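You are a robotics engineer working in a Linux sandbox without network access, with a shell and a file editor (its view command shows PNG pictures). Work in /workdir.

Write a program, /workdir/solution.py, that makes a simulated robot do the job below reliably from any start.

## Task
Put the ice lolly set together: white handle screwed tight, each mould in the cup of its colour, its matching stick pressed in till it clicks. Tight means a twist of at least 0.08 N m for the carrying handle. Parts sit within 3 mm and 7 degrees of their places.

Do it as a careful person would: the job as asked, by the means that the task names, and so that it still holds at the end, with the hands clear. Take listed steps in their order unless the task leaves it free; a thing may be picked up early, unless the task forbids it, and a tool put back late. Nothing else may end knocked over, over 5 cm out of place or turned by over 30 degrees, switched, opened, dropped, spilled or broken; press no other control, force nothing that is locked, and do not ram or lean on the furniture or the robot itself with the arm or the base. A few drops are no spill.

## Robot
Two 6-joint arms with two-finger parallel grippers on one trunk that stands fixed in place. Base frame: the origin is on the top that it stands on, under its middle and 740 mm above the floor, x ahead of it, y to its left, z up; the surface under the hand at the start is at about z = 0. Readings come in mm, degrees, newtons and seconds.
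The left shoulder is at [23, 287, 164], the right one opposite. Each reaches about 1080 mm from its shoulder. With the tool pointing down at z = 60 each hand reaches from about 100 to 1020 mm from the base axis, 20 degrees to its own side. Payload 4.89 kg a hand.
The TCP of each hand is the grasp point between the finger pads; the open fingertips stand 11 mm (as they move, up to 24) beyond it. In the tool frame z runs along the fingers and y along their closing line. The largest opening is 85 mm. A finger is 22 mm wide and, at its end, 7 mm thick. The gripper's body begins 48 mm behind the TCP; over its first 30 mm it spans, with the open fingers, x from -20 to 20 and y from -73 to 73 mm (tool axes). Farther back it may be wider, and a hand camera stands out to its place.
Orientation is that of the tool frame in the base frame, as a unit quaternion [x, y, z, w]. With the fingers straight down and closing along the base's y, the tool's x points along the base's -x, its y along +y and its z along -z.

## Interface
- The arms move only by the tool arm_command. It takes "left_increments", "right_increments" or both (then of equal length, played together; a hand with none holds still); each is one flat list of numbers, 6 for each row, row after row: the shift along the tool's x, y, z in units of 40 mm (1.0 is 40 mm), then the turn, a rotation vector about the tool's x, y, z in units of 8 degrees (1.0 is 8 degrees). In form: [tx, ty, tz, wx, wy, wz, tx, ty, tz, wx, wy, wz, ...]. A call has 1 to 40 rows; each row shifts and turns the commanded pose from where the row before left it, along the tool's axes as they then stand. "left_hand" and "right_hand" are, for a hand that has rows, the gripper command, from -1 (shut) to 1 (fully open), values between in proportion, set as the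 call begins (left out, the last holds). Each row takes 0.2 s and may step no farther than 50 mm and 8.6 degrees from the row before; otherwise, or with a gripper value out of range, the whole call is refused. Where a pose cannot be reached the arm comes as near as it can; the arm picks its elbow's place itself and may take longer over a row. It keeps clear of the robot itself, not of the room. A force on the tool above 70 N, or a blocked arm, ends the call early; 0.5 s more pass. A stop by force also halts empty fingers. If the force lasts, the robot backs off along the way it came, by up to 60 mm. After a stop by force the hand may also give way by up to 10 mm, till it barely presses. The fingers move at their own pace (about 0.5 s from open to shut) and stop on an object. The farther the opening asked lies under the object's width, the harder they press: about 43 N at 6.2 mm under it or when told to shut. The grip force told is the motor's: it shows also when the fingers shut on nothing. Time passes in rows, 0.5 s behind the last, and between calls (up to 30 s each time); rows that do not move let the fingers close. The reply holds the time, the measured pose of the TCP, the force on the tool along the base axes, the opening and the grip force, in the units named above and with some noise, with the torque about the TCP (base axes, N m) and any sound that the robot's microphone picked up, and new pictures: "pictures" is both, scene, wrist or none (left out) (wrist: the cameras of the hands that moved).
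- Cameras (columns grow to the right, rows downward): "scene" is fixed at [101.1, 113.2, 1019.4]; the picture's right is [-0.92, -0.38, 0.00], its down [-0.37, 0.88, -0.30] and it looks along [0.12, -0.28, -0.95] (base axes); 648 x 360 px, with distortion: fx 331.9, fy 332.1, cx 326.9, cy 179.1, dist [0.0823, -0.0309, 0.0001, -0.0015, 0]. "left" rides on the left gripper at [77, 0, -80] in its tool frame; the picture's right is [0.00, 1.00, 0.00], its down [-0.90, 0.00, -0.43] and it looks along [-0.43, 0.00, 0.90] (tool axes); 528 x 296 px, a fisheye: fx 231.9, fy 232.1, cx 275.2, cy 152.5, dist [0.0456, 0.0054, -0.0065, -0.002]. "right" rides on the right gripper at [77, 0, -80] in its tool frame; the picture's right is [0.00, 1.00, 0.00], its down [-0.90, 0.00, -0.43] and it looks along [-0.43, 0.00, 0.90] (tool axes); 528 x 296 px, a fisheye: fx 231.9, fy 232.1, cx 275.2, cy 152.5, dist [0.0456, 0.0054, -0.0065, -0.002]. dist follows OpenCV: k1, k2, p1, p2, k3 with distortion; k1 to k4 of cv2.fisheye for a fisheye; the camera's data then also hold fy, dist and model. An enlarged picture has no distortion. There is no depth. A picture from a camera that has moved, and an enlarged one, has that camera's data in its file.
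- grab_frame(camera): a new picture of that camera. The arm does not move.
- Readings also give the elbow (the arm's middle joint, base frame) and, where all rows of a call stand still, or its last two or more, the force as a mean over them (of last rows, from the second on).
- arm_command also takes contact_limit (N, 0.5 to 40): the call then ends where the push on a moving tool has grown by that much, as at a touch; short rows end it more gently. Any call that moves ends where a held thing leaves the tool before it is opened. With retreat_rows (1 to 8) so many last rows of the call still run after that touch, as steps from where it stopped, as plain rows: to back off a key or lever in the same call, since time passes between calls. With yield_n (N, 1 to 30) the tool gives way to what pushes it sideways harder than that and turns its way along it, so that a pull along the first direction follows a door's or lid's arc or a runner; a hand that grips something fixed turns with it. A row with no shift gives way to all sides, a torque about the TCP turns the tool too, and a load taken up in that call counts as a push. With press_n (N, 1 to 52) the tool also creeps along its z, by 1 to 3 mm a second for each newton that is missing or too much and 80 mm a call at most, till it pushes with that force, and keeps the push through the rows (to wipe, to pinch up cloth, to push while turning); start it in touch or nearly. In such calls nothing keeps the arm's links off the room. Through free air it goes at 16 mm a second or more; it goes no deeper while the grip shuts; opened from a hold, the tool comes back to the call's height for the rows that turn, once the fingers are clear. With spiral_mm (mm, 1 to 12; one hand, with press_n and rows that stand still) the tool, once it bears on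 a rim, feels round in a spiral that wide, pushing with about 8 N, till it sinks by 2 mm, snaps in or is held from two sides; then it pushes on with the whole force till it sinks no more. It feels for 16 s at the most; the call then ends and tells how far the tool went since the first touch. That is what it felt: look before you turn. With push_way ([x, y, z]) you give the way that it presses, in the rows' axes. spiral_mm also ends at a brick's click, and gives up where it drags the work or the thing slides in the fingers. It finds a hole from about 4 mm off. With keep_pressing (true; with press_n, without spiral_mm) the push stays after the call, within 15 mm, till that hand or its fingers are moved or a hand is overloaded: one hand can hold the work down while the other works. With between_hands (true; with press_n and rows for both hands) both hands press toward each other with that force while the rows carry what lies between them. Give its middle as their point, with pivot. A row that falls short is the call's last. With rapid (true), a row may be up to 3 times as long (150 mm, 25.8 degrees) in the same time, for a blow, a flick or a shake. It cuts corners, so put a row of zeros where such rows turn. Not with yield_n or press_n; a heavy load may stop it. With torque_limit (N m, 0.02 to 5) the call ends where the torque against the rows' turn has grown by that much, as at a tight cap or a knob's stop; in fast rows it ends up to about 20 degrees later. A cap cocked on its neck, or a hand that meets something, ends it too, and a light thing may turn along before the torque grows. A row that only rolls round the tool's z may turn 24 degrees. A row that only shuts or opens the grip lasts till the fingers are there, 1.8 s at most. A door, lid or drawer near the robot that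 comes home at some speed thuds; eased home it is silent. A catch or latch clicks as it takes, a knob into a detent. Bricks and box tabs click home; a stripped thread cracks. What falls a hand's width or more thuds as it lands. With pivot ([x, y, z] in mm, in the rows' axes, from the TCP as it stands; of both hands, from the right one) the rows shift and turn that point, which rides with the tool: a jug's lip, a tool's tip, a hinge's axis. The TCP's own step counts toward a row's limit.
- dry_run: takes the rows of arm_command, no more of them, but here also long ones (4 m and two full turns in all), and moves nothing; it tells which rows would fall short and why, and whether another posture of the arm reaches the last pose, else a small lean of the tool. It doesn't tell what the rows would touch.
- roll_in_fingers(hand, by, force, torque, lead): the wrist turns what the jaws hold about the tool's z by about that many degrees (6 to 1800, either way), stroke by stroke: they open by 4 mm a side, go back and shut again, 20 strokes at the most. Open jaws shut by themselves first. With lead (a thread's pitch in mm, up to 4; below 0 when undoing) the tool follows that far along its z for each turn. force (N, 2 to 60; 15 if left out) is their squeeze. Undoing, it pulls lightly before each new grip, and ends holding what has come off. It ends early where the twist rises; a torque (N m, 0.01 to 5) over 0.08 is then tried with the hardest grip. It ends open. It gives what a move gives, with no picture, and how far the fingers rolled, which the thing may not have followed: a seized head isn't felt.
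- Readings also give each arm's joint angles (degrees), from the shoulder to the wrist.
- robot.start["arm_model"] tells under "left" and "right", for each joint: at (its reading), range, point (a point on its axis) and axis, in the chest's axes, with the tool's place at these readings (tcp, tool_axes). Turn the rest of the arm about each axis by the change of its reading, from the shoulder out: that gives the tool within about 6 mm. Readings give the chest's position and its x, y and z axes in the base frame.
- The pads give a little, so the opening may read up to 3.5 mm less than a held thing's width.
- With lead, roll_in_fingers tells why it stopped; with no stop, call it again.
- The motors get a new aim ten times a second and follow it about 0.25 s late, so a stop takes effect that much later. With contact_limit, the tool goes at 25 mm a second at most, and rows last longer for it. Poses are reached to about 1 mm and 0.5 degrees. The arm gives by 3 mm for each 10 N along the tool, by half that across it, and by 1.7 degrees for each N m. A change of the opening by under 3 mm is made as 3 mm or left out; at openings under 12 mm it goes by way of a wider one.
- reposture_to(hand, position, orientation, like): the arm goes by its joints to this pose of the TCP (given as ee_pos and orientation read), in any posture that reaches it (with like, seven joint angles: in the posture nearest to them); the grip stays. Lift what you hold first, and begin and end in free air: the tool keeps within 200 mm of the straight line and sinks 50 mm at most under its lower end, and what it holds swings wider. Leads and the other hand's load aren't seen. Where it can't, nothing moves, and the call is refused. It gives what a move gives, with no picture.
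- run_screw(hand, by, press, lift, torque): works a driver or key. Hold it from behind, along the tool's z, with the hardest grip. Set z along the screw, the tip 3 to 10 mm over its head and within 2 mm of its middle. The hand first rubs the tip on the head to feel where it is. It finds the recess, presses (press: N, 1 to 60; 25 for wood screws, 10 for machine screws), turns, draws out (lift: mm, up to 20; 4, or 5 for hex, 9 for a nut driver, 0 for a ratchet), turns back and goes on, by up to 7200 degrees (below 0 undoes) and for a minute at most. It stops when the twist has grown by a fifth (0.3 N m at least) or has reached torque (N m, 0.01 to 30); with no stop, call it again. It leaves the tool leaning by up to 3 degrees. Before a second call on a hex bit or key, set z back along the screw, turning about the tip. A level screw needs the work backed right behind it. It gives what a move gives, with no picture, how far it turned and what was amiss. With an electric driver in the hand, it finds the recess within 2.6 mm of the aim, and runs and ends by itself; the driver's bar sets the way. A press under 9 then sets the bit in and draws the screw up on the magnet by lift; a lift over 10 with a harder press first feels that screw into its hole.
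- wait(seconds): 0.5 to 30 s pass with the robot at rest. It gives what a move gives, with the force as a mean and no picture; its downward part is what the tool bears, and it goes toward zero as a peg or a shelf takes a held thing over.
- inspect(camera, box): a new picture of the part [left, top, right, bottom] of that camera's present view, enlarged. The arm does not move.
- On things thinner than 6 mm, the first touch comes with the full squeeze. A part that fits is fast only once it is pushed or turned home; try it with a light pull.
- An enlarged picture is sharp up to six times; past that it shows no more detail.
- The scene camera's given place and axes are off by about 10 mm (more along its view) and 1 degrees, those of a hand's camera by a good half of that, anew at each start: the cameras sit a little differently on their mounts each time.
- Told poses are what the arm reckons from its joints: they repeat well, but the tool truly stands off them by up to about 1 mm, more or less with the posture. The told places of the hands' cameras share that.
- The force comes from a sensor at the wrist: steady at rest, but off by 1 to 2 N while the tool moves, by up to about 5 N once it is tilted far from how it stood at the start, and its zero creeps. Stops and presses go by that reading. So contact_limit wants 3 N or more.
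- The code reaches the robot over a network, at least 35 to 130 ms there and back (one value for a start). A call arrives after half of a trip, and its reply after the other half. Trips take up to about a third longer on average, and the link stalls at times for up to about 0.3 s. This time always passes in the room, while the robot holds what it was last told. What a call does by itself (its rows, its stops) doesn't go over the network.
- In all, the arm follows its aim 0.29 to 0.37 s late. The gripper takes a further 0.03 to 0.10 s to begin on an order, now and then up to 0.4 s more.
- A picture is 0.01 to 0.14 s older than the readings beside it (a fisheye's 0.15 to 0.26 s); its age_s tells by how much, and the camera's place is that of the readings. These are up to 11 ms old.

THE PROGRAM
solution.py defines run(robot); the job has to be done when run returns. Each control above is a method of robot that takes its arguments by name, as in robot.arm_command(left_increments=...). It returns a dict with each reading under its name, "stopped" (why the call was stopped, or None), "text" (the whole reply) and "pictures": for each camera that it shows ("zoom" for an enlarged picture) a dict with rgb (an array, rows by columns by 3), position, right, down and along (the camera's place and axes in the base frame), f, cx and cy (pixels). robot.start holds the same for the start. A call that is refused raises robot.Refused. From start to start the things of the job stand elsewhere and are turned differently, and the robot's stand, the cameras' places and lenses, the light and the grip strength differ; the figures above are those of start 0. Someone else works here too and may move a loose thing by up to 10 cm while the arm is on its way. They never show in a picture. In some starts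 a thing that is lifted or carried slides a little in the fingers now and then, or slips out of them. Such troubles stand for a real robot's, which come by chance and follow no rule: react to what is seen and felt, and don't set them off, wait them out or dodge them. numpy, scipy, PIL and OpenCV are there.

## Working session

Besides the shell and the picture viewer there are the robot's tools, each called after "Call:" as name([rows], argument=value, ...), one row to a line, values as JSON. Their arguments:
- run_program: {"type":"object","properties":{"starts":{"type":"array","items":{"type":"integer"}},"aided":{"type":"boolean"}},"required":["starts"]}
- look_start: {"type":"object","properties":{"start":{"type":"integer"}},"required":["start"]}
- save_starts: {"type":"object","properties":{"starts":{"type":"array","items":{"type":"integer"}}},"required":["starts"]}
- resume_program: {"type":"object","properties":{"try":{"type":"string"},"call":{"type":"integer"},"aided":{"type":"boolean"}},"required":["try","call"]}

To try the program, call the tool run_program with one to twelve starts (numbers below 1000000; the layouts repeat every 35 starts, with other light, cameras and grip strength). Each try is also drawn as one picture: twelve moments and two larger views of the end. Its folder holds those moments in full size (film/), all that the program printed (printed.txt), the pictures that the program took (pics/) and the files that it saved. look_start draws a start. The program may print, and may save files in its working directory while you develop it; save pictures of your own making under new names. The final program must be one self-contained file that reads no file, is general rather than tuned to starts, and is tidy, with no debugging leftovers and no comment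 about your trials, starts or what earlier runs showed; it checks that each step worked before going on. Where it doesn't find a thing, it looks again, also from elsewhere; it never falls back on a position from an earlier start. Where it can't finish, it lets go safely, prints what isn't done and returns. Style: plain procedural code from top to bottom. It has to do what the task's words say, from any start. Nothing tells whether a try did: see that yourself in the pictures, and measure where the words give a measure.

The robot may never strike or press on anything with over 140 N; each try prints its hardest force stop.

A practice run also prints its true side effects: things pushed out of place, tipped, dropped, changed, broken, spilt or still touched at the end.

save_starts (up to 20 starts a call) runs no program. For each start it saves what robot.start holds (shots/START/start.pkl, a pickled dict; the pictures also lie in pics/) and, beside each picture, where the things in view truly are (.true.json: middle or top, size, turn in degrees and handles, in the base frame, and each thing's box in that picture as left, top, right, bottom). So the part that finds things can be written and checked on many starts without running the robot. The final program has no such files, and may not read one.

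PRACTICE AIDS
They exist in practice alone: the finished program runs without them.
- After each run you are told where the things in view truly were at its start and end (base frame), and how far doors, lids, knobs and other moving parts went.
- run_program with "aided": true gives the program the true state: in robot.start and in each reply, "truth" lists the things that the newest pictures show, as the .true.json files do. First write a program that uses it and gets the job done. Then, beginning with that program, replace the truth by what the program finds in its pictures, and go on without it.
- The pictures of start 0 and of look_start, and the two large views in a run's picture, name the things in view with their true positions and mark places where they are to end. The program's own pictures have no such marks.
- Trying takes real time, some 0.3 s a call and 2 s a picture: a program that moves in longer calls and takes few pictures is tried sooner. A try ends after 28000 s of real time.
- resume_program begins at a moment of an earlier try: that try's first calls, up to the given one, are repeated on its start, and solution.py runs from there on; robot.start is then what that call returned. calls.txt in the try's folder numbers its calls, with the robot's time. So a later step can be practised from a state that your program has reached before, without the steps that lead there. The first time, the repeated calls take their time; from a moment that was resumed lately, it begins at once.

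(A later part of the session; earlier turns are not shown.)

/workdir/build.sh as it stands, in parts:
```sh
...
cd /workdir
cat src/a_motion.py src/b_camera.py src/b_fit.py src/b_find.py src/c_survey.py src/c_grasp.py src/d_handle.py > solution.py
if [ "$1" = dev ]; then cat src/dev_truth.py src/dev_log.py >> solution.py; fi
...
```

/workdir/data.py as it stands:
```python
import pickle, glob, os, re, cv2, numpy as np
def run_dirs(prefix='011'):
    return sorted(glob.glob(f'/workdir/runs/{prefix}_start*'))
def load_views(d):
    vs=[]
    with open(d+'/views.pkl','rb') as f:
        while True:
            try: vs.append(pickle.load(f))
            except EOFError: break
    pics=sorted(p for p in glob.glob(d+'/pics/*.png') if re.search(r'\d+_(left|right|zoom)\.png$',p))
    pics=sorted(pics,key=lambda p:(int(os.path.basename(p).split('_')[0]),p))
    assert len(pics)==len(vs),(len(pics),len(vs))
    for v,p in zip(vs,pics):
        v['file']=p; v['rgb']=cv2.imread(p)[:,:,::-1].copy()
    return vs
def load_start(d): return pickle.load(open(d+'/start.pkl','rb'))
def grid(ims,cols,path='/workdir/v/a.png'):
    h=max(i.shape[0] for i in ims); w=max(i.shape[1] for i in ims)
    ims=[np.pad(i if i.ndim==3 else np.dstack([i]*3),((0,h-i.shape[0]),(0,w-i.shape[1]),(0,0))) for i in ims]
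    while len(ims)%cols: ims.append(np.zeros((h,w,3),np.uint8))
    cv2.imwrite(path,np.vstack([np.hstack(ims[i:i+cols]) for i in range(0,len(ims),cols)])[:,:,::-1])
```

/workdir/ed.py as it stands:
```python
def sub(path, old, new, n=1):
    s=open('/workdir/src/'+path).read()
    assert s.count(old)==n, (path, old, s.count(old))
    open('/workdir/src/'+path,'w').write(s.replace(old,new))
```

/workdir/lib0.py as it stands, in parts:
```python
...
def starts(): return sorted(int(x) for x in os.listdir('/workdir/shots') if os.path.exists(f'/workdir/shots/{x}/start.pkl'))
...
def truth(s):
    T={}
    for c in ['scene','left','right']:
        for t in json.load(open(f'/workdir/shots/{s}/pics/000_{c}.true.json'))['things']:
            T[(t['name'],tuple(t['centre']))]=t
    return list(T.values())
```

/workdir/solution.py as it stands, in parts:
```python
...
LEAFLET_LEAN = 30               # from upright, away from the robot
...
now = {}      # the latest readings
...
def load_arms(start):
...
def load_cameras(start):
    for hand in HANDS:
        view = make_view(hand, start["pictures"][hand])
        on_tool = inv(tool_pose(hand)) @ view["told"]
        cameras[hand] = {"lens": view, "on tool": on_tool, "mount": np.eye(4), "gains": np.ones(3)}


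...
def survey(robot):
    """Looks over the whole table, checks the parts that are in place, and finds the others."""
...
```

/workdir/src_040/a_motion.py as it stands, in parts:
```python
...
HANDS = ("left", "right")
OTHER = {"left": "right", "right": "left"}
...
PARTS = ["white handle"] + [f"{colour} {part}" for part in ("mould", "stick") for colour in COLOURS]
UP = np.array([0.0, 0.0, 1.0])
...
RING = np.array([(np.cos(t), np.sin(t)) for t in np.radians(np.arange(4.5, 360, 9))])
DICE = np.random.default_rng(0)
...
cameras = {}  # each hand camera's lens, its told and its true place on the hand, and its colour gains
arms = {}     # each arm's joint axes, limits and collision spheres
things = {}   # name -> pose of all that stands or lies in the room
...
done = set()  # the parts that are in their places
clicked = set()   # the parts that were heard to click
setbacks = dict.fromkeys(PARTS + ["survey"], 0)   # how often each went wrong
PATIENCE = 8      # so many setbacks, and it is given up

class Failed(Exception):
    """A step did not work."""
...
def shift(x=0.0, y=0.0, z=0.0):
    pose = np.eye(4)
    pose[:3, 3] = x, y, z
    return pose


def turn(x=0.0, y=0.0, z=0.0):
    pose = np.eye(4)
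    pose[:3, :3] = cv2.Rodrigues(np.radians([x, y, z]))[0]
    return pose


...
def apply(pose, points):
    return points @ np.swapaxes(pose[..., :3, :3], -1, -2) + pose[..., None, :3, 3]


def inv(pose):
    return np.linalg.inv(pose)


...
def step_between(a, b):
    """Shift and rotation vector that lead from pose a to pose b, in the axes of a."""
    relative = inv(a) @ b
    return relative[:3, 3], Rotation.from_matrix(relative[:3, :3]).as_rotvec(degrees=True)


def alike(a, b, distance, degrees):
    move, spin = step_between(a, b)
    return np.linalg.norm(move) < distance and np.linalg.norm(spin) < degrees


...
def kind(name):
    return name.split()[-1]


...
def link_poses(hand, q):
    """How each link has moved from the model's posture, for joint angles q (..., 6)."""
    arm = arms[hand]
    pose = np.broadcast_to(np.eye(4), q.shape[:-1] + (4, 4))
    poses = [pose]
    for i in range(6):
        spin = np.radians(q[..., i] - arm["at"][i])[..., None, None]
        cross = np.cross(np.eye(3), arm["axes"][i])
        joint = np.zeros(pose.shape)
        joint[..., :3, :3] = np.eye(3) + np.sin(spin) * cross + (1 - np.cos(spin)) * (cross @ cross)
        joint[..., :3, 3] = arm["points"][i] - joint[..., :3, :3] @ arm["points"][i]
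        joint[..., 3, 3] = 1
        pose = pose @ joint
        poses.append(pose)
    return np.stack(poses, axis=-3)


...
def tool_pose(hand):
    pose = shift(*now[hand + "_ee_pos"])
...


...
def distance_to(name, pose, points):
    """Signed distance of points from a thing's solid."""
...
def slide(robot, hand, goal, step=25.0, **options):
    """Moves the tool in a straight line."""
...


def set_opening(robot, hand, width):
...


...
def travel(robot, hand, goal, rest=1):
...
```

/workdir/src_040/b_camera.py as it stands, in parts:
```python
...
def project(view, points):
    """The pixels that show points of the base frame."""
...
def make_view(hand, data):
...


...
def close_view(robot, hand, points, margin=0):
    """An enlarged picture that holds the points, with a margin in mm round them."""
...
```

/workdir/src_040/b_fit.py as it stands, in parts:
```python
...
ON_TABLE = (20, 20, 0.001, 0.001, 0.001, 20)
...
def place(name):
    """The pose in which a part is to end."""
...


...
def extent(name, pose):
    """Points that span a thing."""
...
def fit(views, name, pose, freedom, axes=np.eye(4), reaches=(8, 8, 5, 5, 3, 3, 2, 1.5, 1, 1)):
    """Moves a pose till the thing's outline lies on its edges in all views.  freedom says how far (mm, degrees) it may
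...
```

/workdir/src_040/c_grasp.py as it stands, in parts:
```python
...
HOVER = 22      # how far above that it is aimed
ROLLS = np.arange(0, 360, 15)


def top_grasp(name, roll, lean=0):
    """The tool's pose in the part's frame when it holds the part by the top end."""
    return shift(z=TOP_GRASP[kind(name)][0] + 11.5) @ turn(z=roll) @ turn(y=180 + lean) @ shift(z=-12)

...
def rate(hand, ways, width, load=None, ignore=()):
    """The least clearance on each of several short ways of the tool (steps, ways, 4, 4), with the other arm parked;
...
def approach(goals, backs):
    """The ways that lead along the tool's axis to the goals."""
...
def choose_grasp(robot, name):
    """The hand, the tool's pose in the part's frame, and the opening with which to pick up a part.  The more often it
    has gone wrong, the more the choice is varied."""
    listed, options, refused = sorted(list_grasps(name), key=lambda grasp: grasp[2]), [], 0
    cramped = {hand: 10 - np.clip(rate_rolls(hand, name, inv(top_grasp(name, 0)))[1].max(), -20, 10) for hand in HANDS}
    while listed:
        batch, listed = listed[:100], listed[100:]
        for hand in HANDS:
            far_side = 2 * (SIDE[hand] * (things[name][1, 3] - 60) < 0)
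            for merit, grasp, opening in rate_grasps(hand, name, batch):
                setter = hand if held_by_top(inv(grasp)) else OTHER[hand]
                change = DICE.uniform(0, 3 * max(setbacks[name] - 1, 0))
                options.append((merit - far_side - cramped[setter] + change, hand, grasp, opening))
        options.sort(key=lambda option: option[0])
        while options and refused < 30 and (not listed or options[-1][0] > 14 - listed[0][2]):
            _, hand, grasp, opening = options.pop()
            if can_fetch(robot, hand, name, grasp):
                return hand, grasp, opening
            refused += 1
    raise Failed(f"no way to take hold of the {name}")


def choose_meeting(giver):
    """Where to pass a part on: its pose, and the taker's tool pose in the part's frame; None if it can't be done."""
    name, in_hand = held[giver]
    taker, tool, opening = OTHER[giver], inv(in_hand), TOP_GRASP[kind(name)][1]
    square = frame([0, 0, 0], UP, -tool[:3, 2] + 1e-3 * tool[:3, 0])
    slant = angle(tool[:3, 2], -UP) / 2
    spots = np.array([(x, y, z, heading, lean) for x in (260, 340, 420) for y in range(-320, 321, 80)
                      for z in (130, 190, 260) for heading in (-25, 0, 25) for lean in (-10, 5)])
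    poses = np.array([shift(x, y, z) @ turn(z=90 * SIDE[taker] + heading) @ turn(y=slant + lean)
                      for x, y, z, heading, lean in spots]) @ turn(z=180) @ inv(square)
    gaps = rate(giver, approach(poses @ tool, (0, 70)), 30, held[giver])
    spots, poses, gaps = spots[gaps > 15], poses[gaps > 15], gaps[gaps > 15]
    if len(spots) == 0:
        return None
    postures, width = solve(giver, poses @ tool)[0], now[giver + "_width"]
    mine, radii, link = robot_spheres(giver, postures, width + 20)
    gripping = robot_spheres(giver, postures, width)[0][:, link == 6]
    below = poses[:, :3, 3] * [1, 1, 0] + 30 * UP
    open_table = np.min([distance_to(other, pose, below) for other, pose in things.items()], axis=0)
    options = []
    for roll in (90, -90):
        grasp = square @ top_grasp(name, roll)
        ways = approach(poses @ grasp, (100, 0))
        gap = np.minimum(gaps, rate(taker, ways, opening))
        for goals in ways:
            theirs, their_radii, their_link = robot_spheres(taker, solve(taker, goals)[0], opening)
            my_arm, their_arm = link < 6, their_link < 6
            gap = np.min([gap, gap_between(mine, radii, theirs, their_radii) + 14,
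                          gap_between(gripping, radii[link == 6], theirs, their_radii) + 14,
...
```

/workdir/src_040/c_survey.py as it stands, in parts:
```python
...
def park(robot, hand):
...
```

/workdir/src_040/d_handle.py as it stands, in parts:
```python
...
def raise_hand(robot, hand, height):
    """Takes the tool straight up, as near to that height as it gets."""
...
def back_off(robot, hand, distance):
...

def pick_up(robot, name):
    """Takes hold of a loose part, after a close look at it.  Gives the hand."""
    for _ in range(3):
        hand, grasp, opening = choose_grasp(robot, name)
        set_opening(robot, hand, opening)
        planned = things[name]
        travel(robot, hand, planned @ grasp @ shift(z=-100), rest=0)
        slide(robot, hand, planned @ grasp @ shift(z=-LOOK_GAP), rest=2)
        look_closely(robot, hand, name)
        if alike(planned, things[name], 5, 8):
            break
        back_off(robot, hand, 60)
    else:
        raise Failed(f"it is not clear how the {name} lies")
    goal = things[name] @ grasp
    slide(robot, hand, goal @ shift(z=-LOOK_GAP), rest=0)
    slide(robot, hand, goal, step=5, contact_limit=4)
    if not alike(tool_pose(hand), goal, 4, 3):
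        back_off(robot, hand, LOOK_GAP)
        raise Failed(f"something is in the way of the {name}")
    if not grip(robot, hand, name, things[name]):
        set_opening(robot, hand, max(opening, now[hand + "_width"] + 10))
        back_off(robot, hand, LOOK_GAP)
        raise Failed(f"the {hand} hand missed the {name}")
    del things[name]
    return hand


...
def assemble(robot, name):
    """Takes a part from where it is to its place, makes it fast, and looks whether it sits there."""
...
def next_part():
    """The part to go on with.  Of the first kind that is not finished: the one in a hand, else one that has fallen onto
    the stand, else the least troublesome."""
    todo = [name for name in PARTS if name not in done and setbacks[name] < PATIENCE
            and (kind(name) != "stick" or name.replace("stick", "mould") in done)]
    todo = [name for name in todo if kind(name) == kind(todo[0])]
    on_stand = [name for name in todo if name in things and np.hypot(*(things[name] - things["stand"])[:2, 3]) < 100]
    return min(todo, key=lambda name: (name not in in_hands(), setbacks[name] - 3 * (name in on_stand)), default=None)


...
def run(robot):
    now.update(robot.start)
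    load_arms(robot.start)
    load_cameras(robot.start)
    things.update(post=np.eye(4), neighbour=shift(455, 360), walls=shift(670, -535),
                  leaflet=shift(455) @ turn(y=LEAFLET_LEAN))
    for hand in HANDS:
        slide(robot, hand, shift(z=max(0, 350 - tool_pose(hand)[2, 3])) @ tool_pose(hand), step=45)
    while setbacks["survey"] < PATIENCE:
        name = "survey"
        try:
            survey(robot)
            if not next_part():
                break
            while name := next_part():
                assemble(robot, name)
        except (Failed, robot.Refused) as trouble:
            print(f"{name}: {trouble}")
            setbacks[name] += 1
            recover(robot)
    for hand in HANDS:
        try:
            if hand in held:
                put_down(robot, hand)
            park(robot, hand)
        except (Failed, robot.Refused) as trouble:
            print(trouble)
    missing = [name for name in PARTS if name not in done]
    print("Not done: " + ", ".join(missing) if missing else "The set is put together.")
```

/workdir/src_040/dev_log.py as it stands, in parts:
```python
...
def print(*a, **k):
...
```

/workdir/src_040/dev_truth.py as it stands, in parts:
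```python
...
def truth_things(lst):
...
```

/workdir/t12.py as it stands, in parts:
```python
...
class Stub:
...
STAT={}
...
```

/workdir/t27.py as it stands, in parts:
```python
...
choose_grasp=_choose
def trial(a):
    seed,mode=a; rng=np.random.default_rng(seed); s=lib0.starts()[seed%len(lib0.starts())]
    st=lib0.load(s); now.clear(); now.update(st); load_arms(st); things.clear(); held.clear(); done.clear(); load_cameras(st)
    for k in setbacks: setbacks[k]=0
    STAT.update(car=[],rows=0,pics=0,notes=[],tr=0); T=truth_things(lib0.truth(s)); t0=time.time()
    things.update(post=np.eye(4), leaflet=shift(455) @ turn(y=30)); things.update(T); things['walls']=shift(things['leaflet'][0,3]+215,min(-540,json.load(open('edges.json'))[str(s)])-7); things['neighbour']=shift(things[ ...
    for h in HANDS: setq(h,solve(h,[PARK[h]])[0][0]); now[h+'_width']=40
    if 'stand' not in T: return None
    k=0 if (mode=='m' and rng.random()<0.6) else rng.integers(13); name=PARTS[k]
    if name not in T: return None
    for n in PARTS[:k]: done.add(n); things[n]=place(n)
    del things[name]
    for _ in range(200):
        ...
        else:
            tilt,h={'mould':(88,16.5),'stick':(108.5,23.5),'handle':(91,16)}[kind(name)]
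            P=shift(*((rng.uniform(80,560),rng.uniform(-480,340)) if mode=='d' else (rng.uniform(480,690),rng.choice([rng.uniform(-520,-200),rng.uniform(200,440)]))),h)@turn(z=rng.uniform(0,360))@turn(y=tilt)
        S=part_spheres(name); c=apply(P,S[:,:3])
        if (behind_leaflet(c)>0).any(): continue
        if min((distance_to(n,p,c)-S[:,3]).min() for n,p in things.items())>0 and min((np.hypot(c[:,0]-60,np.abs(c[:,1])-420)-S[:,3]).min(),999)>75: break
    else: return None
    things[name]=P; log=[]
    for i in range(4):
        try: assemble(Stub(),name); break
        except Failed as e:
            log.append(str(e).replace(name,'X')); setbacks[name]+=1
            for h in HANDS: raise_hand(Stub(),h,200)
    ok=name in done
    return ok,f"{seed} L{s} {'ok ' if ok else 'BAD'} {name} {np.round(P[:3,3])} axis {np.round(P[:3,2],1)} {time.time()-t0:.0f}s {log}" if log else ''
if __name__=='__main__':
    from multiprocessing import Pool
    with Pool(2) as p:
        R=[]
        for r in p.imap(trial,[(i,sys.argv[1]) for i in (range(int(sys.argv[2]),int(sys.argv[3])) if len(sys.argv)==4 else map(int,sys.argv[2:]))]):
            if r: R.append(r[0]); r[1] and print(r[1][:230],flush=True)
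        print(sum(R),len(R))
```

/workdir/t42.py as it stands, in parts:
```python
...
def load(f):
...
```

```bash
cd /workdir; (time timeout 570 python t27.py d 0 330) > mc_d0.txt 2>&1; grep -c . mc_d0.txt; grep BAD mc_d0.txt | cut -c1-200; tail -5 mc_d0.txt
```

```text
35
56 L22 BAD pink mould [ 341. -287.   16.] axis [-0.8 -0.6  0. ] 3s ['no way to take hold of the X', 'no way to take hold of the X', 'no way to take hold of the X', 'no way to take hold of the X']
80 L11 BAD blue stick [ 361. -296.   24.] axis [-0.6 -0.7 -0.3] 4s ['no way to take hold of the X', 'no way to take hold of the X', 'no way to take hold of the X', 'no way to take hold of the X']
133 L29 BAD purple mould [ 326. -184.   16.] axis [-0.9 -0.5  0. ] 3s ['no way to take hold of the X', 'no way to take hold of the X', 'no way to take hold of the X', 'no way to take hold of the X']
164 L25 BAD yellow stick [ 251. -179.   24.] axis [ 0.5  0.8 -0.3] 4s ['no way to take hold of the X', 'no way to take hold of the X', 'no way to take hold of the X', 'no way to take hold of the X']
172 L33 BAD pink mould [ 350. -348.   16.] axis [ 0.6 -0.8  0. ] 3s ['no way to take hold of the X', 'no way to take hold of the X', 'no way to take hold of the X', 'no way to take hold of the X']
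175 L0 BAD orange stick [ 333. -419.   24.] axis [ 0.9  0.3 -0.3] 5s ['no way to take hold of the X', 'no way to take hold of the X', 'no way to take hold of the X', 'no way to take hold of the X']
184 L10 BAD pink mould [ 268. -288.   16.] axis [-0.3 -1.   0. ] 3s ['no way to take hold of the X', 'no way to take hold of the X', 'no way to take hold of the X', 'no way to take hold of the X']
185 L11 BAD orange mould [ 338. -184.   16.] axis [-0.7  0.7  0. ] 3s ['no way to take hold of the X', 'no way to take hold of the X', 'no way to take hold of the X', 'no way to take hold of the X']
227 L18 BAD blue mould [ 315. -338.   16.] axis [-0.7  0.7  0. ] 3s ['no way to take hold of the X', 'no way to take hold of the X', 'no way to take hold of the X', 'no way to take hold of the X']
244 L39 BAD purple stick [ 294. -202.   24.] axis [-0.5 -0.8 -0.3] 3s ['no way to take hold of the X', 'no way to take hold of the X', 'no way to take hold of the X', 'no way to take hold of the X']
245 L0 BAD purple stick [ 305. -386.   24.] axis [ 0.7  0.6 -0.3] 5s ['no way to take hold of the X', 'no way to take hold of the X', 'no way to take hold of the X', 'no way to take hold of the X']
247 L2 BAD pink mould [ 285. -210.   16.] axis [-1.  -0.1  0. ] 3s ['no way to take hold of the X', 'no way to take hold of the X', 'no way to take hold of the X', 'no way to take hold of the X']
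283 L3 BAD yellow mould [ 234. -105.   16.] axis [1. 0. 0.] 3s ['no way to take hold of the X', 'no way to take hold of the X', 'no way to take hold of the X', 'no way to take hold of the X']
288 L9 BAD green mould [ 168. -391.   16.] axis [-0.7  0.7  0. ] 4s ['no way to take hold of the X', 'no way to take hold of the X', 'no way to take hold of the X', 'no way to take hold of the X']
312 L33 BAD white handle [ 345. -274.   16.] axis [ 1.   0.1 -0. ] 5s ['no way to take hold of the X', 'no way to take hold of the X', 'no way to take hold of the X', 'no way to take hold of the X']
315 L0 BAD green stick [556. 101.  24.] axis [ 0.8  0.5 -0.3] 4s ['no way to take hold of the X', 'no way to take hold of the X', 'no way to take hold of the X', 'no way to take hold of the X']
306 322

real	8m19.355s
user	15m51.499s
sys	0m28.977s
```

```bash
cd /workdir && cat > t50.py <<'E'
exec(open('dv.py').read())
import lib0
P=[];S=set()
for s in lib0.starts():
    tr=lib0.truth(s); T=truth_things(tr)
    if 'holder' not in T: print(s,'no holder'); continue
    for t in tr:
        if 'stick holder' in t['name']: S.add(str(t.get('size')))
    loc=[np.round((inv(T['holder'])@T[n])[:3,3]).astype(int).tolist() for n in T if kind(n)=='stick' and T[n][2,2]>0.9]
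    print(s,np.round(T['holder'][:2,3]),round(step_between(np.eye(4),T['holder'])[1][2]),'stand',np.round(T['stand'][:2,3]) if 'stand' in T else None,loc)
print(S)
E
python t50.py; cat src/dev_truth.py; cat dv.py; cat vw.py; cat ed.py
```

```text
0 [ 314. -350.] -90 stand [ 277. -111.] []
1 no holder
2 [ 260. -200.] -90 stand [240.   0.] [[-36, 72, 57]]
3 [ 310. -200.] -90 stand [300.  15.] []
5 [ 310. -250.] -90 stand [300. -35.] []
6 no holder
7 no holder
8 [ 310. -200.] -90 stand [269. -20.] [[-36, -72, 57]]
9 [ 310. -250.] -90 stand [205.  -2.] []
10 [ 310. -250.] -90 stand [199. -47.] []
11 [ 310. -250.] -90 stand [258. -57.] [[36, -72, 57]]
12 no holder
13 [ 310. -200.] -90 stand [190.   8.] []
14 [ 310. -250.] -90 stand [300. -35.] []
15 [ 287. -193.] -89 stand [300.  15.] [[-36, 1, 57]]
16 [ 315. -275.] -90 stand [260. -37.] [[-35, 72, 57], [36, -72, 57]]
17 no holder
18 [ 371. -289.] -99 stand [281. -44.] [[-36, -73, 57]]
19 [ 260. -200.] -90 stand [329.  -6.] [[-36, 72, 57], [36, 72, 57]]
20 no holder
21 no holder
22 [ 310. -250.] -90 stand [294. -39.] [[36, -72, 57]]
23 [ 310. -250.] -90 stand [218. -44.] [[-36, 72, 57]]
24 [ 309. -235.] -95 stand [269. -39.] []
25 [ 249. -171.] -93 stand [250.  15.] [[36, 0, 57]]
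26 [ 344. -259.] -102 stand [312. -49.] []
27 [ 325. -224.] -88 stand [300.  15.] [[36, 72, 57]]
28 [ 310. -250.] -90 stand [300. -35.] []
29 [ 310. -200.] -90 stand [244.   5.] [[36, -72, 57]]
30 [ 310. -239.] -92 stand [307. -43.] []
31 [ 310. -241.] -90 stand [300. -35.] []
32 no holder
33 [ 310. -300.] -90 stand [ 206. -101.] [[36, 0, 57]]
34 no holder
39 [ 297. -198.] -91 stand [286. -15.] [[-36, 71, 57]]
{'[132.0, 208.0, 62.0]'}


def truth_pose(t):
    yaw, tilt = np.radians(t['yaw']), np.radians(t['tilt'])
    if t['tilt'] < 5 or t['name'] in ('leaflet', 'stick holder', 'lolly stand'):
        return shift(*t['centre']) @ turn(z=t['yaw'])
    return frame(t['centre'], [np.cos(yaw) * np.sin(tilt), np.sin(yaw) * np.sin(tilt), np.cos(tilt)], UP)


def truth_things(lst):
    out = {}
    for t in lst:
        n = t['name']; P = truth_pose(t)
        if n == 'leaflet':
            if t['centre'][1] > 300: continue
            P = shift(t['centre'][0], t['centre'][1], 0) @ turn(z=t['yaw'] + 90) @ shift(-96.5) @ turn(y=30)
        elif n == 'stick holder': n = 'holder'; P[2, 3] = 0
        elif n == 'lolly stand': n = 'stand'; P[2, 3] = 0
        elif n == 'carrying handle': n = 'white handle'
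        elif 'lolly' in n: n = n.replace('lolly ', '')
        else: continue
        out[n] = P
    return out
from data import *
import time
for f in ('a_motion','b_camera','b_fit','b_find','c_survey','c_grasp','d_handle','dev_truth'):
    if os.path.exists(f'/workdir/src/{f}.py'): exec(compile(open(f'/workdir/src/{f}.py').read(),f,'exec'))
def setup(d):
    st=load_start(d); now.clear(); now.update(st); load_arms(st); things.clear(); held.clear()
    vs=load_views(d)
    for v in vs:
        v.pop('robot',None)
    for v in vs[:2]:
        cameras[v['hand']]={'lens':v,'on tool':inv(tool_pose(v['hand']))@v['told'],'mount':np.eye(4),'gains':np.ones(3)}
    for h in HANDS: balance_colours(h,[v for v in vs[2:10] if v['hand']==h])
    T={}
    for v in vs[2:10]: T.update(truth_things(v['truth']))
    return vs,T
def draw(v,items,scale=1,reach=1.0,base=None):
    im=cv2.resize(v['rgb'] if base is None else base,None,fx=scale,fy=scale,interpolation=cv2.INTER_CUBIC).copy()
    for n,P in items:
        f=edges(v,n,P,reach); px=(project(v,f[:,:3])+0.5)*scale-0.5
        for p,r in zip(px,f):
            c=(255,255,255) if abs(r[6])<0.8+0.8*r[7] else (255,0,0) if r[8] else (0,255,255)
            if abs(r[6])<0.8+0.8*r[7] and n.startswith('white'): c=(0,0,255)
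            cv2.circle(im,(int(round(p[0])),int(round(p[1]))),1 if v['dist'] is None else 0,c,-1)
    return im
def labels(v):
    pal={'table':(20,60,50),'wood':(160,120,80),'white':(255,255,255),'yellow':(255,255,0),'green':(0,255,0),'orange':(255,100,0),'pink':(255,100,180),'blue':(0,80,255),'purple':(150,0,255)}
    im=np.zeros(v['rgb'].shape,np.uint8)
    for c,k in pal.items(): im[tint(v,c)>0]=k
    return im
exec(open('dv.py').read())
import sys
def load_run(run):
    """views of a full run, lazily with pictures; sets up arms and cameras"""
    d=f'/workdir/runs/{run}'; st=load_start(d); now.clear(); now.update(st); load_arms(st)
    vs=[]
    with open(d+'/views.pkl','rb') as f:
        while True:
            try: vs.append(pickle.load(f))
            except EOFError: break
    pics=sorted((p for p in glob.glob(d+'/pics/*.png') if re.search(r'\d+_(left|right|zoom)\.png$',p)),key=lambda p:(int(os.path.basename(p).split('_')[0]),p))
    assert len(pics)>=len(vs),(len(pics),len(vs))
    for v,p in zip(vs,pics): v['file']=p
    return vs
def use(v):
    """restore the program's state at that view"""
    v=dict(v); v['rgb']=cv2.imread(v['file'])[:,:,::-1].copy()
    now.update(v['now']); things.clear(); things.update(v['things']); held.clear(); held.update(v['held']); done.clear(); done.update(v['done'])
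    for h,c in v['cameras'].items(): cameras[h]=dict(c)
    v['T']=truth_things(v['truth'] or [])
    return v
def show(v,items,size=396):
    im=draw(v,items); im=cv2.resize(im,None,fx=size/max(im.shape),fy=size/max(im.shape),interpolation=cv2.INTER_AREA)
    cv2.putText(im,f"{v['n']} {v['who'][2] if len(v['who'])>2 else ''}",(3,12),0,0.45,(255,0,0),1); return im
def sub(path, old, new, n=1):
    s=open('/workdir/src/'+path).read()
    assert s.count(old)==n, (path, old, s.count(old))
    open('/workdir/src/'+path,'w').write(s.replace(old,new))
```

```bash
cd /workdir && cat > t51.py <<'E'
exec(open('dv.py').read())
import json
outs=[]
for f in ('480_right','482_right'):
    d=json.load(open(f'runs/041_start313/pics/{f}.json')); d['rgb']=cv2.imread(f'runs/041_start313/pics/{f}.png')[:,:,::-1].copy()
    v=make_view('right',d); cameras['right']={'mount':np.eye(4),'gains':np.ones(3)}
    H=fit([v],'holder',shift(310,-300)@turn(z=-90),ON_TABLE)
    x,y=np.meshgrid(np.arange(-90,90,0.4),np.arange(-120,120,0.4))
    pts=apply(H,np.dstack([x,y,0*x+61.5]))
    im=cv2.remap(v['rgb'],project(v,pts).astype(np.float32),None,cv2.INTER_CUBIC)
    for hx in (-36,36):
        for hy in (-72,0,72): cv2.circle(im,(int((hx+90)/0.4),int((hy+120)/0.4)),int(16/0.4),(255,0,0),1)
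    cv2.rectangle(im,(int(24/0.4),int(16/0.4)),(int(156/0.4),int(224/0.4)),(0,0,255),1)
    outs.append(im)
cv2.imwrite('tmp_a.png',np.hstack(outs)[:,:,::-1])
E
python t51.py
```

```text
(no output)
```

View /workdir/tmp_a.png

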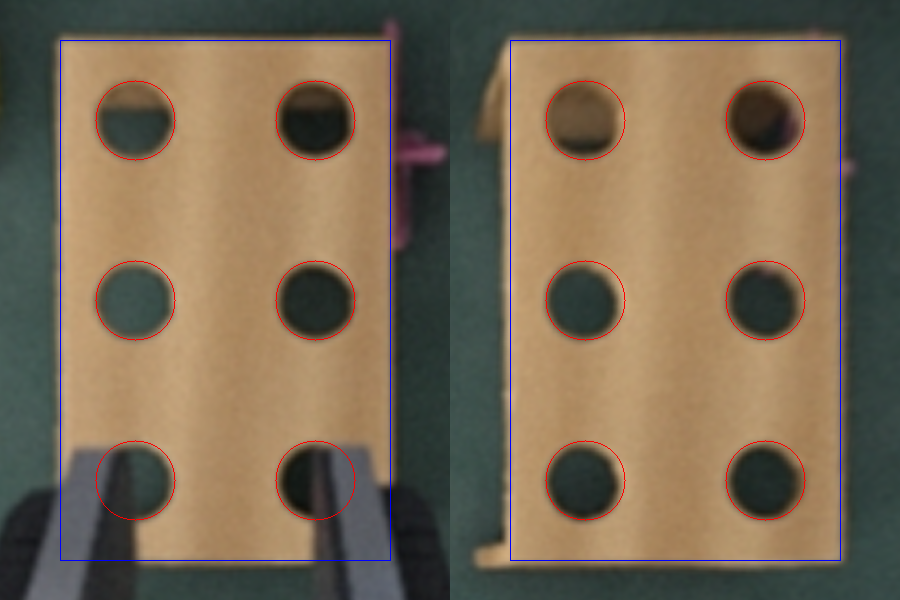

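```bash
cd /workdir && cat > e1.py <<'E'
from ed import sub
sub('a_motion.py', '''clicked = set()   # the parts that were heard to click
''', '''clicked = set()   # the parts that were heard to click
dragged = np.zeros(3)   # how far the stick holder has been slid aside
''')
sub('c_grasp.py', '''    """The hand, the tool's pose in the part's frame, and the opening with which to pick up a part.  The more often it
    has gone wrong, the more the choice is varied."""''', '''    """The hand, the tool's pose in the part's frame, and the opening with which to pick up a part; None if there is no
    way.  The more often it has gone wrong, the more the choice is varied."""''')
sub('c_grasp.py', '''            refused += 1
    raise Failed(f"no way to take hold of the {name}")
''', '''            refused += 1
    return None


def moving_with_holder():
    """The stick holder and the sticks that stand in it."""
    return ["holder"] + [name for name in things if distance_to("holder", things["holder"], things[name].T[3:, :3]) < 3]


def holder_can_slide(offset):
    """Whether the stick holder keeps clear of all other things, and of the arms' feet, on its way to an offset."""
    grid = np.mgrid[-66:67:11, -104:105:8, 3:60:14].reshape(3, -1).T
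    solid = apply(things["holder"], grid[distance_to("holder", np.eye(4), grid) < 1])
    swept = solid + np.linspace(0, 1, 15)[:, None, None] * offset
    gaps = [distance_to(name, things[name], swept) for name in set(things) - set(moving_with_holder())]
    gaps += [np.linalg.norm((swept - arms[hand]["points"][0])[..., :2], axis=-1) - 100 for hand in HANDS]
    return all(gap.min() > min(gap[0].min() - 2, 10) for gap in gaps)


def choose_drag(offsets):
    """The first of the offsets by which the stick holder can be slid, with the hand and the grasp for that."""
    goals = things["holder"] @ HOLDER_GRASPS
    for offset in filter(holder_can_slide, offsets):
        onward = [shift(*offset / 2) @ goals] + approach(shift(*offset) @ goals, (0, 80))
        gaps = np.array([np.minimum(rate(hand, approach(goals, (100, 0)), HOLDER_OPENING, ignore=["holder"]),
                                    rate(hand, onward, HOLDER_OPENING, ignore=moving_with_holder())) for hand in HANDS])
        if gaps.max() > 5:
            scores = np.minimum(gaps, 20) - np.abs(HOLDER_GRASPS[:, 1, 3]) / 20 + DICE.uniform(0, 3, gaps.shape)
            hand, grasp = np.unravel_index(np.where(gaps > 5, scores, -np.inf).argmax(), gaps.shape)
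            return offset, HANDS[hand], HOLDER_GRASPS[grasp]
    raise Failed("there is no room to slide the stick holder")
''')
sub('c_grasp.py', '''ROLLS = np.arange(0, 360, 15)
''', '''ROLLS = np.arange(0, 360, 15)
# For the stick holder: one finger in a hole, the other beside the edge of its top.
HOLDER_GRASPS = np.array([turn(z=side) @ shift(56.5, y, 77) @ turn(z=roll) @ turn(y=180)
                          for side in (0, 180) for y in (-72, 0, 72) for roll in (90, -90)])
HOLDER_OPENING = 34
''')
sub('d_handle.py', '''def pick_up(robot, name):
    """Takes hold of a loose part, after a close look at it.  Gives the hand."""
    for _ in range(3):
        hand, grasp, opening = choose_grasp(robot, name)
''', '''def drag_holder(robot, offsets):
    """Slides the stick holder over the table, by the first of the offsets that there is room for."""
    offset, hand, grasp = choose_drag(offsets)
    park(robot, OTHER[hand])
    set_opening(robot, hand, HOLDER_OPENING)
    travel(robot, hand, things["holder"] @ grasp @ shift(z=-100), rest=2)
    views = [close_view(robot, hand, extent("holder", things["holder"]), 8)]
    things["holder"] = fit(views, "holder", things["holder"], ON_TABLE)
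    goal = things["holder"] @ grasp
    slide(robot, hand, goal @ shift(z=-20))
    slide(robot, hand, goal, step=4, contact_limit=4)
    if alike(tool_pose(hand), goal, 3, 3) and 13 < set_opening(robot, hand, 0) < 25:
        slide(robot, hand, shift(*offset) @ goal, step=5, contact_limit=10)
        moved = (tool_pose(hand) - goal)[:3, 3] * [1, 1, 0]
        things.update({name: shift(*moved) @ things[name] for name in moving_with_holder()})
        dragged[:] += moved
    arrived = alike(tool_pose(hand), shift(*offset) @ goal, 5, 3)
    set_opening(robot, hand, HOLDER_OPENING)
    back_off(robot, hand, 80)
    if not arrived:
        raise Failed("the stick holder did not slide all the way")


def uncover(robot, name):
    """Slides the stick holder away from a part, if that lies under or beside it."""
    over_part = extent(name, things[name]) * [1, 1, 0] + 59 * UP
    offsets = np.array([(*length * way, 0) for length in range(0, 161, 20) for way in RING])
    room = np.minimum(distance_to("holder", things["holder"], over_part - offsets[:, None]).min(axis=1), 50)
    order = np.argsort(np.linalg.norm(offsets, axis=1) / 5 - room)
    if room[0] < 35:
        drag_holder(robot, offsets[order[room[order] > room[0] + 10]])


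def pick_up(robot, name):
    """Takes hold of a loose part, after a close look at it.  Gives the hand."""
    for _ in range(3):
        choice = choose_grasp(robot, name)
        if choice is None:
            if setbacks[name] and "holder" in things:
                uncover(robot, name)
            raise Failed(f"there was no room to take hold of the {name}")
        hand, grasp, opening = choice
''')
sub('d_handle.py', '''            if not next_part():
                break
            while name := next_part():
                assemble(robot, name)
''', '''            if next_part():
                while name := next_part():
                    assemble(robot, name)
            elif np.linalg.norm(dragged) > 10:
                drag_holder(robot, [-dragged])
            else:
                break
''')
sub('d_handle.py', '''    missing = [name for name in PARTS if name not in done]
    print("Not done: "''', '''    missing = [name for name in PARTS if name not in done]
    if np.linalg.norm(dragged) > 10:
        missing.append("putting the stick holder back")
    print("Not done: "''')
E
python e1.py && python - <<'E'
s=open('/workdir/t27.py').read()
s=s.replace("STAT.update(car=[]","dragged[:]=0; STAT.update(car=[]").replace("for i in range(4):","for i in range(6):")
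s=s.replace("    ok=name in done\n","""    ok=name in done
    if np.linalg.norm(dragged)>10:
        log.append('dragged %s'%np.round(dragged[:2]))
        if ok:
            for n in PARTS: done.add(n); things[n]=place(n)
            try: drag_holder(Stub(),[-dragged]); log.append('back')
            except Failed as e: log.append('NOT BACK '+str(e)); ok=False
    log=[l.replace('there was no room to take hold of the X','nr').replace('there is no room to slide the stick holder','noslide') for l in log]
""")
s=s.replace("def trial(a):","""_drag=drag_holder
def drag_holder(r,o): STAT['w']=19; return _drag(r,o)
def trial(a):""")
open('/workdir/t27.py','w').write(s)
E
time python t27.py d 56 80 133 164 172 175 184 185 227 244 245 247 283 288 312 315
```

```text
56 L22 ok  pink mould [ 341. -287.   16.] axis [-0.8 -0.6  0. ] 7s ['nr', 'nr', 'dragged [  13. -160.]', 'back']
80 L11 ok  blue stick [ 361. -296.   24.] axis [-0.6 -0.7 -0.3] 8s ['nr', 'nr', 'dragged [ -13. -160.]', 'back']
133 L29 BAD purple mould [ 326. -184.   16.] axis [-0.9 -0.5  0. ] 8s ['nr', 'noslide', 'noslide', 'noslide', 'noslide', 'noslide']
164 L25 BAD yellow stick [ 251. -179.   24.] axis [ 0.5  0.8 -0.3] 10s ['nr', 'noslide', 'noslide', 'noslide', 'noslide', 'noslide']
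172 L33 BAD pink mould [ 350. -348.   16.] axis [ 0.6 -0.8  0. ] 10s ['nr', 'noslide', 'noslide', 'noslide', 'noslide', 'noslide']
175 L0 ok  orange stick [ 333. -419.   24.] axis [ 0.9  0.3 -0.3] 7s ['nr', 'nr', 'dragged [-31.  74.]', 'back']
184 L10 BAD pink mould [ 268. -288.   16.] axis [-0.3 -1.   0. ] 10s ['nr', 'noslide', 'noslide', 'noslide', 'noslide', 'noslide']
185 L11 ok  orange mould [ 338. -184.   16.] axis [-0.7  0.7  0. ] 5s ['nr', 'nr', 'dragged [  -8. -100.]', 'back']
227 L18 BAD blue mould [ 315. -338.   16.] axis [-0.7  0.7  0. ] 11s ['nr', 'noslide', 'noslide', 'noslide', 'noslide', 'noslide']
244 L39 ok  purple stick [ 294. -202.   24.] axis [-0.5 -0.8 -0.3] 6s ['nr', 'nr', 'dragged [ -13. -160.]', 'back']
245 L0 ok  purple stick [ 305. -386.   24.] axis [ 0.7  0.6 -0.3] 8s ['nr', 'nr', 'dragged [-52.  85.]', 'back']
247 L2 ok  pink mould [ 285. -210.   16.] axis [-1.  -0.1  0. ] 6s ['nr', 'nr', 'dragged [  37. -156.]', 'back']
283 L3 ok  yellow mould [ 234. -105.   16.] axis [1. 0. 0.] 5s ['nr', 'nr', 'dragged [  3. -40.]', 'back']
288 L9 BAD green mould [ 168. -391.   16.] axis [-0.7  0.7  0. ] 6s ['nr', 'nr', 'nr', 'nr', 'nr', 'nr']
312 L33 BAD white handle [ 345. -274.   16.] axis [ 1.   0.1 -0. ] 12s ['nr', 'noslide', 'noslide', 'noslide', 'noslide', 'noslide']
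315 L0 BAD green stick [556. 101.  24.] axis [ 0.8  0.5 -0.3] 7s ['nr', 'nr', 'nr', 'nr', 'nr', 'nr']
8 16
real	1m4.757s
user	2m2.653s
sys	0m1.381s
```

Call:
save_starts(starts=[313])

```text
shots/313: start.pkl, pics/000_scene.true.json, pics/000_right.true.json, pics/000_left.true.json
```

```bash
cd /workdir && mkdir -p shots_extra && mv shots/313 shots_extra/ && cat > t52.py <<'E'
s=open('t27.py').read(); exec(s[:s.index("if __name__")])
_cd=choose_drag; seen=[]
def choose_drag(offsets):
    try: return _cd(offsets)
    except Failed:
        if not seen:
            seen.append(1)
            grid = np.mgrid[-66:67:11, -104:105:8, 3:60:14].reshape(3, -1).T
            solid = apply(things["holder"], grid[distance_to("holder", np.eye(4), grid) < 1])
            print(' holder',np.round(things['holder'][:2,3]),'wall',things['walls'][1,3],'n offsets',len(offsets),'can',sum(map(holder_can_slide,offsets)),{n:np.round(p[:2,3]).astype(int).tolist() for n,p in things.items() if p[1,3]<-150 and n in PARTS})
            for d in ([0,-60,0],[0,-120,0],[0,60,0]):
                swept = solid + np.linspace(0, 1, 15)[:, None, None] * d
                g={n:distance_to(n,things[n],swept) for n in set(things)-set(moving_with_holder())}
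                print('   ',d,{n:(round(x[0].min()),round(x.min())) for n,x in g.items() if x.min()<=min(x[0].min()-2,10)})
        raise
for seed in map(int,sys.argv[1:]):
    seen.clear(); print(trial((seed,'d')))
E
python t52.py 133 164 172 184 227 312
```

```text
 holder [ 310. -200.] wall -547.0 n offsets 68 can 0 {'yellow stick': [253, -313], 'green stick': [238, -236], 'orange stick': [466, -238], 'blue stick': [151, -226], 'purple stick': [404, -310], 'purple mould': [326, -184]}
    [0, -60, 0] {'purple stick': (23, -2)}
    [0, -120, 0] {'purple stick': (23, -2)}
    [0, 60, 0] {'stand': (56, 0)}
(False, "133 L29 BAD purple mould [ 326. -184.   16.] axis [-0.9 -0.5  0. ] 9s ['nr', 'noslide', 'noslide', 'noslide', 'noslide', 'noslide']")
 holder [ 249. -171.] wall -567.0 n offsets 67 can 0 {'green stick': [249, -265], 'blue stick': [247, -207], 'purple stick': [360, -283], 'yellow stick': [251, -179]}
    [0, -60, 0] {'purple stick': (20, -2)}
    [0, -120, 0] {'purple stick': (20, -2)}
    [0, 60, 0] {'yellow mould': (43, -15)}
(False, "164 L25 BAD yellow stick [ 251. -179.   24.] axis [ 0.5  0.8 -0.3] 11s ['nr', 'noslide', 'noslide', 'noslide', 'noslide', 'noslide']")
 holder [ 310. -300.] wall -577.0 n offsets 89 can 0 {'green mould': [189, -159], 'yellow stick': [451, -374], 'green stick': [124, -276], 'orange stick': [331, -409], 'pink stick': [240, -418], 'blue stick': [310, -336], 'pink mould': [350, -348]}
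    [0, -60, 0] {'pink stick': (41, -2)}
    [0, -120, 0] {'pink stick': (41, -2)}
    [0, 60, 0] {'green mould': (60, 6), 'stand': (45, -7)}
(False, "172 L33 BAD pink mould [ 350. -348.   16.] axis [ 0.6 -0.8  0. ] 11s ['nr', 'noslide', 'noslide', 'noslide', 'noslide', 'noslide']")
 holder [ 310. -250.] wall -547.0 n offsets 84 can 0 {'yellow stick': [162, -265], 'green stick': [338, -361], 'orange stick': [204, -370], 'purple stick': [463, -246], 'pink mould': [268, -288]}
    [0, -60, 0] {'orange stick': (31, -3)}
    [0, -120, 0] {'orange stick': (31, -3)}
    [0, 60, 0] {'stand': (49, -3)}
(False, "184 L10 BAD pink mould [ 268. -288.   16.] axis [-0.3 -1.   0. ] 10s ['nr', 'noslide', 'noslide', 'noslide', 'noslide', 'noslide']")
 holder [ 371. -289.] wall -637.0 n offsets 105 can 0 {'yellow stick': [281, -391], 'orange stick': [192, -221], 'pink stick': [381, -398], 'blue stick': [212, -341], 'purple stick': [305, -242], 'blue mould': [315, -338]}
    [0, -60, 0] {'yellow stick': (18, 0), 'blue mould': (13, 4)}
    [0, -120, 0] {'yellow stick': (18, -2), 'blue mould': (13, -2)}
    [0, 60, 0] {'green stick': (53, 2), 'blue stick': (8, 5)}
(False, "227 L18 BAD blue mould [ 315. -338.   16.] axis [-0.7  0.7  0. ] 12s ['nr', 'noslide', 'noslide', 'noslide', 'noslide', 'noslide']")
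 holder [ 310. -300.] wall -577.0 n offsets 88 can 0 {'yellow stick': [451, -374], 'green stick': [124, -276], 'orange stick': [331, -409], 'pink stick': [240, -418], 'blue stick': [310, -336], 'white handle': [345, -274]}
    [0, -60, 0] {'pink stick': (41, -2)}
    [0, -120, 0] {'pink stick': (41, -2)}
    [0, 60, 0] {'stand': (45, -7)}
(False, "312 L33 BAD white handle [ 345. -274.   16.] axis [ 1.   0.1 -0. ] 13s ['nr', 'noslide', 'noslide', 'noslide', 'noslide', 'noslide']")
```

```bash
cd /workdir && cat > e2.py <<'E'
from ed import sub
sub('d_handle.py', '''    the stand, else the least troublesome."""
    todo = [name for name in PARTS if name not in done and setbacks[name] < PATIENCE
            and (kind(name) != "stick" or name.replace("stick", "mould") in done)]
''', '''    the stand, else the least troublesome.  A mould that keeps failing waits till the other sticks are out of its way."""
    todo = [name for name in PARTS if name not in done and setbacks[name] < PATIENCE
            and (kind(name) != "stick" or name.replace("stick", "mould") in done)]
    todo = [name for name in todo if kind(name) != "mould" or setbacks[name] < PATIENCE - 3] or todo
''')
E
python e2.py && python - <<'E'
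s=open('/workdir/t27.py').read()
s=s.replace("    ok=name in done\n","""    if name not in done and 'slide' in log[-1]:
        setbacks[name]=5 if kind(name)=='mould' else 2; log=log[:2]
        for n in PARTS:
            if n not in things: done.add(n); things[n]=place(n)
        while n:=next_part():
            try: assemble(Stub(),n)
            except Failed as e:
                log.append(str(e).replace(name,'X')); setbacks[n]+=1
                for h in HANDS: raise_hand(Stub(),h,200)
    ok=name in done
""")
open('/workdir/t27.py','w').write(s)
E
time python t27.py d 133 164 172 184 227; awk 'length>120' src/[a-d]_*.py
```

```text
133 L29 ok  purple mould [ 326. -184.   16.] axis [-0.9 -0.5  0. ] 28s ['nr', 'noslide', 'nr', 'there was no room to take hold of the purple stick', 'there was no room to take hold of the purple stick', 'dragged [  30. -266.]', 'b
164 L25 ok  yellow stick [ 251. -179.   24.] axis [ 0.5  0.8 -0.3] 24s ['nr', 'noslide', 'nr', 'dragged [  37. -156.]', 'back']
172 L33 BAD pink mould [ 350. -348.   16.] axis [ 0.6 -0.8  0. ] 31s ['nr', 'noslide', 'noslide', 'noslide', 'noslide']
184 L10 ok  pink mould [ 268. -288.   16.] axis [-0.3 -1.   0. ] 32s ['nr', 'noslide', 'nr', 'dragged [ -13. -160.]', 'back']
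227 L18 ok  blue mould [ 315. -338.   16.] axis [-0.7  0.7  0. ] 30s ['nr', 'noslide', 'nr', 'dragged [14. 58.]', 'back']
4 5
    the stand, else the least troublesome.  A mould that keeps failing waits till the other sticks are out of its way."""
real	1m25.494s
user	2m20.684s
sys	0m3.949s
```

```bash
cd /workdir && python - <<'E'
from ed import sub
sub('d_handle.py', '''    the stand, else the least troublesome.  A mould that keeps failing waits till the other sticks are out of its way."""''','''    the stand, else the least troublesome.  A mould that keeps failing waits till the sticks are out of its way."""''')
E
./build.sh dev && cat >> solution.py <<'E'

def _run(robot):
    now.update(robot.start)
    load_arms(robot.start)
    load_cameras(robot.start)
    things.update(post=np.eye(4), neighbour=shift(455, 360), walls=shift(670, -535), leaflet=shift(455) @ turn(y=LEAFLET_LEAN))
    for hand in HANDS:
        slide(robot, hand, shift(z=max(0, 350 - tool_pose(hand)[2, 3])) @ tool_pose(hand), step=45)
    survey(robot)
    print('riders', moving_with_holder(), np.round(things['holder'][:2, 3]))
    offsets = np.array([(*length * way, 0) for length in range(120, 10, -20) for way in RING])
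    drag_holder(robot, offsets)
    print('dragged', np.round(dragged), np.round(things['holder'][:2, 3]))
    survey(robot)
    print('seen', np.round(things['holder'][:2, 3]), moving_with_holder(), [n for n in PARTS if n not in things])
    drag_holder(robot, [-dragged])
    print('dragged', np.round(dragged))
E
```

```text
1738 solution.py
```

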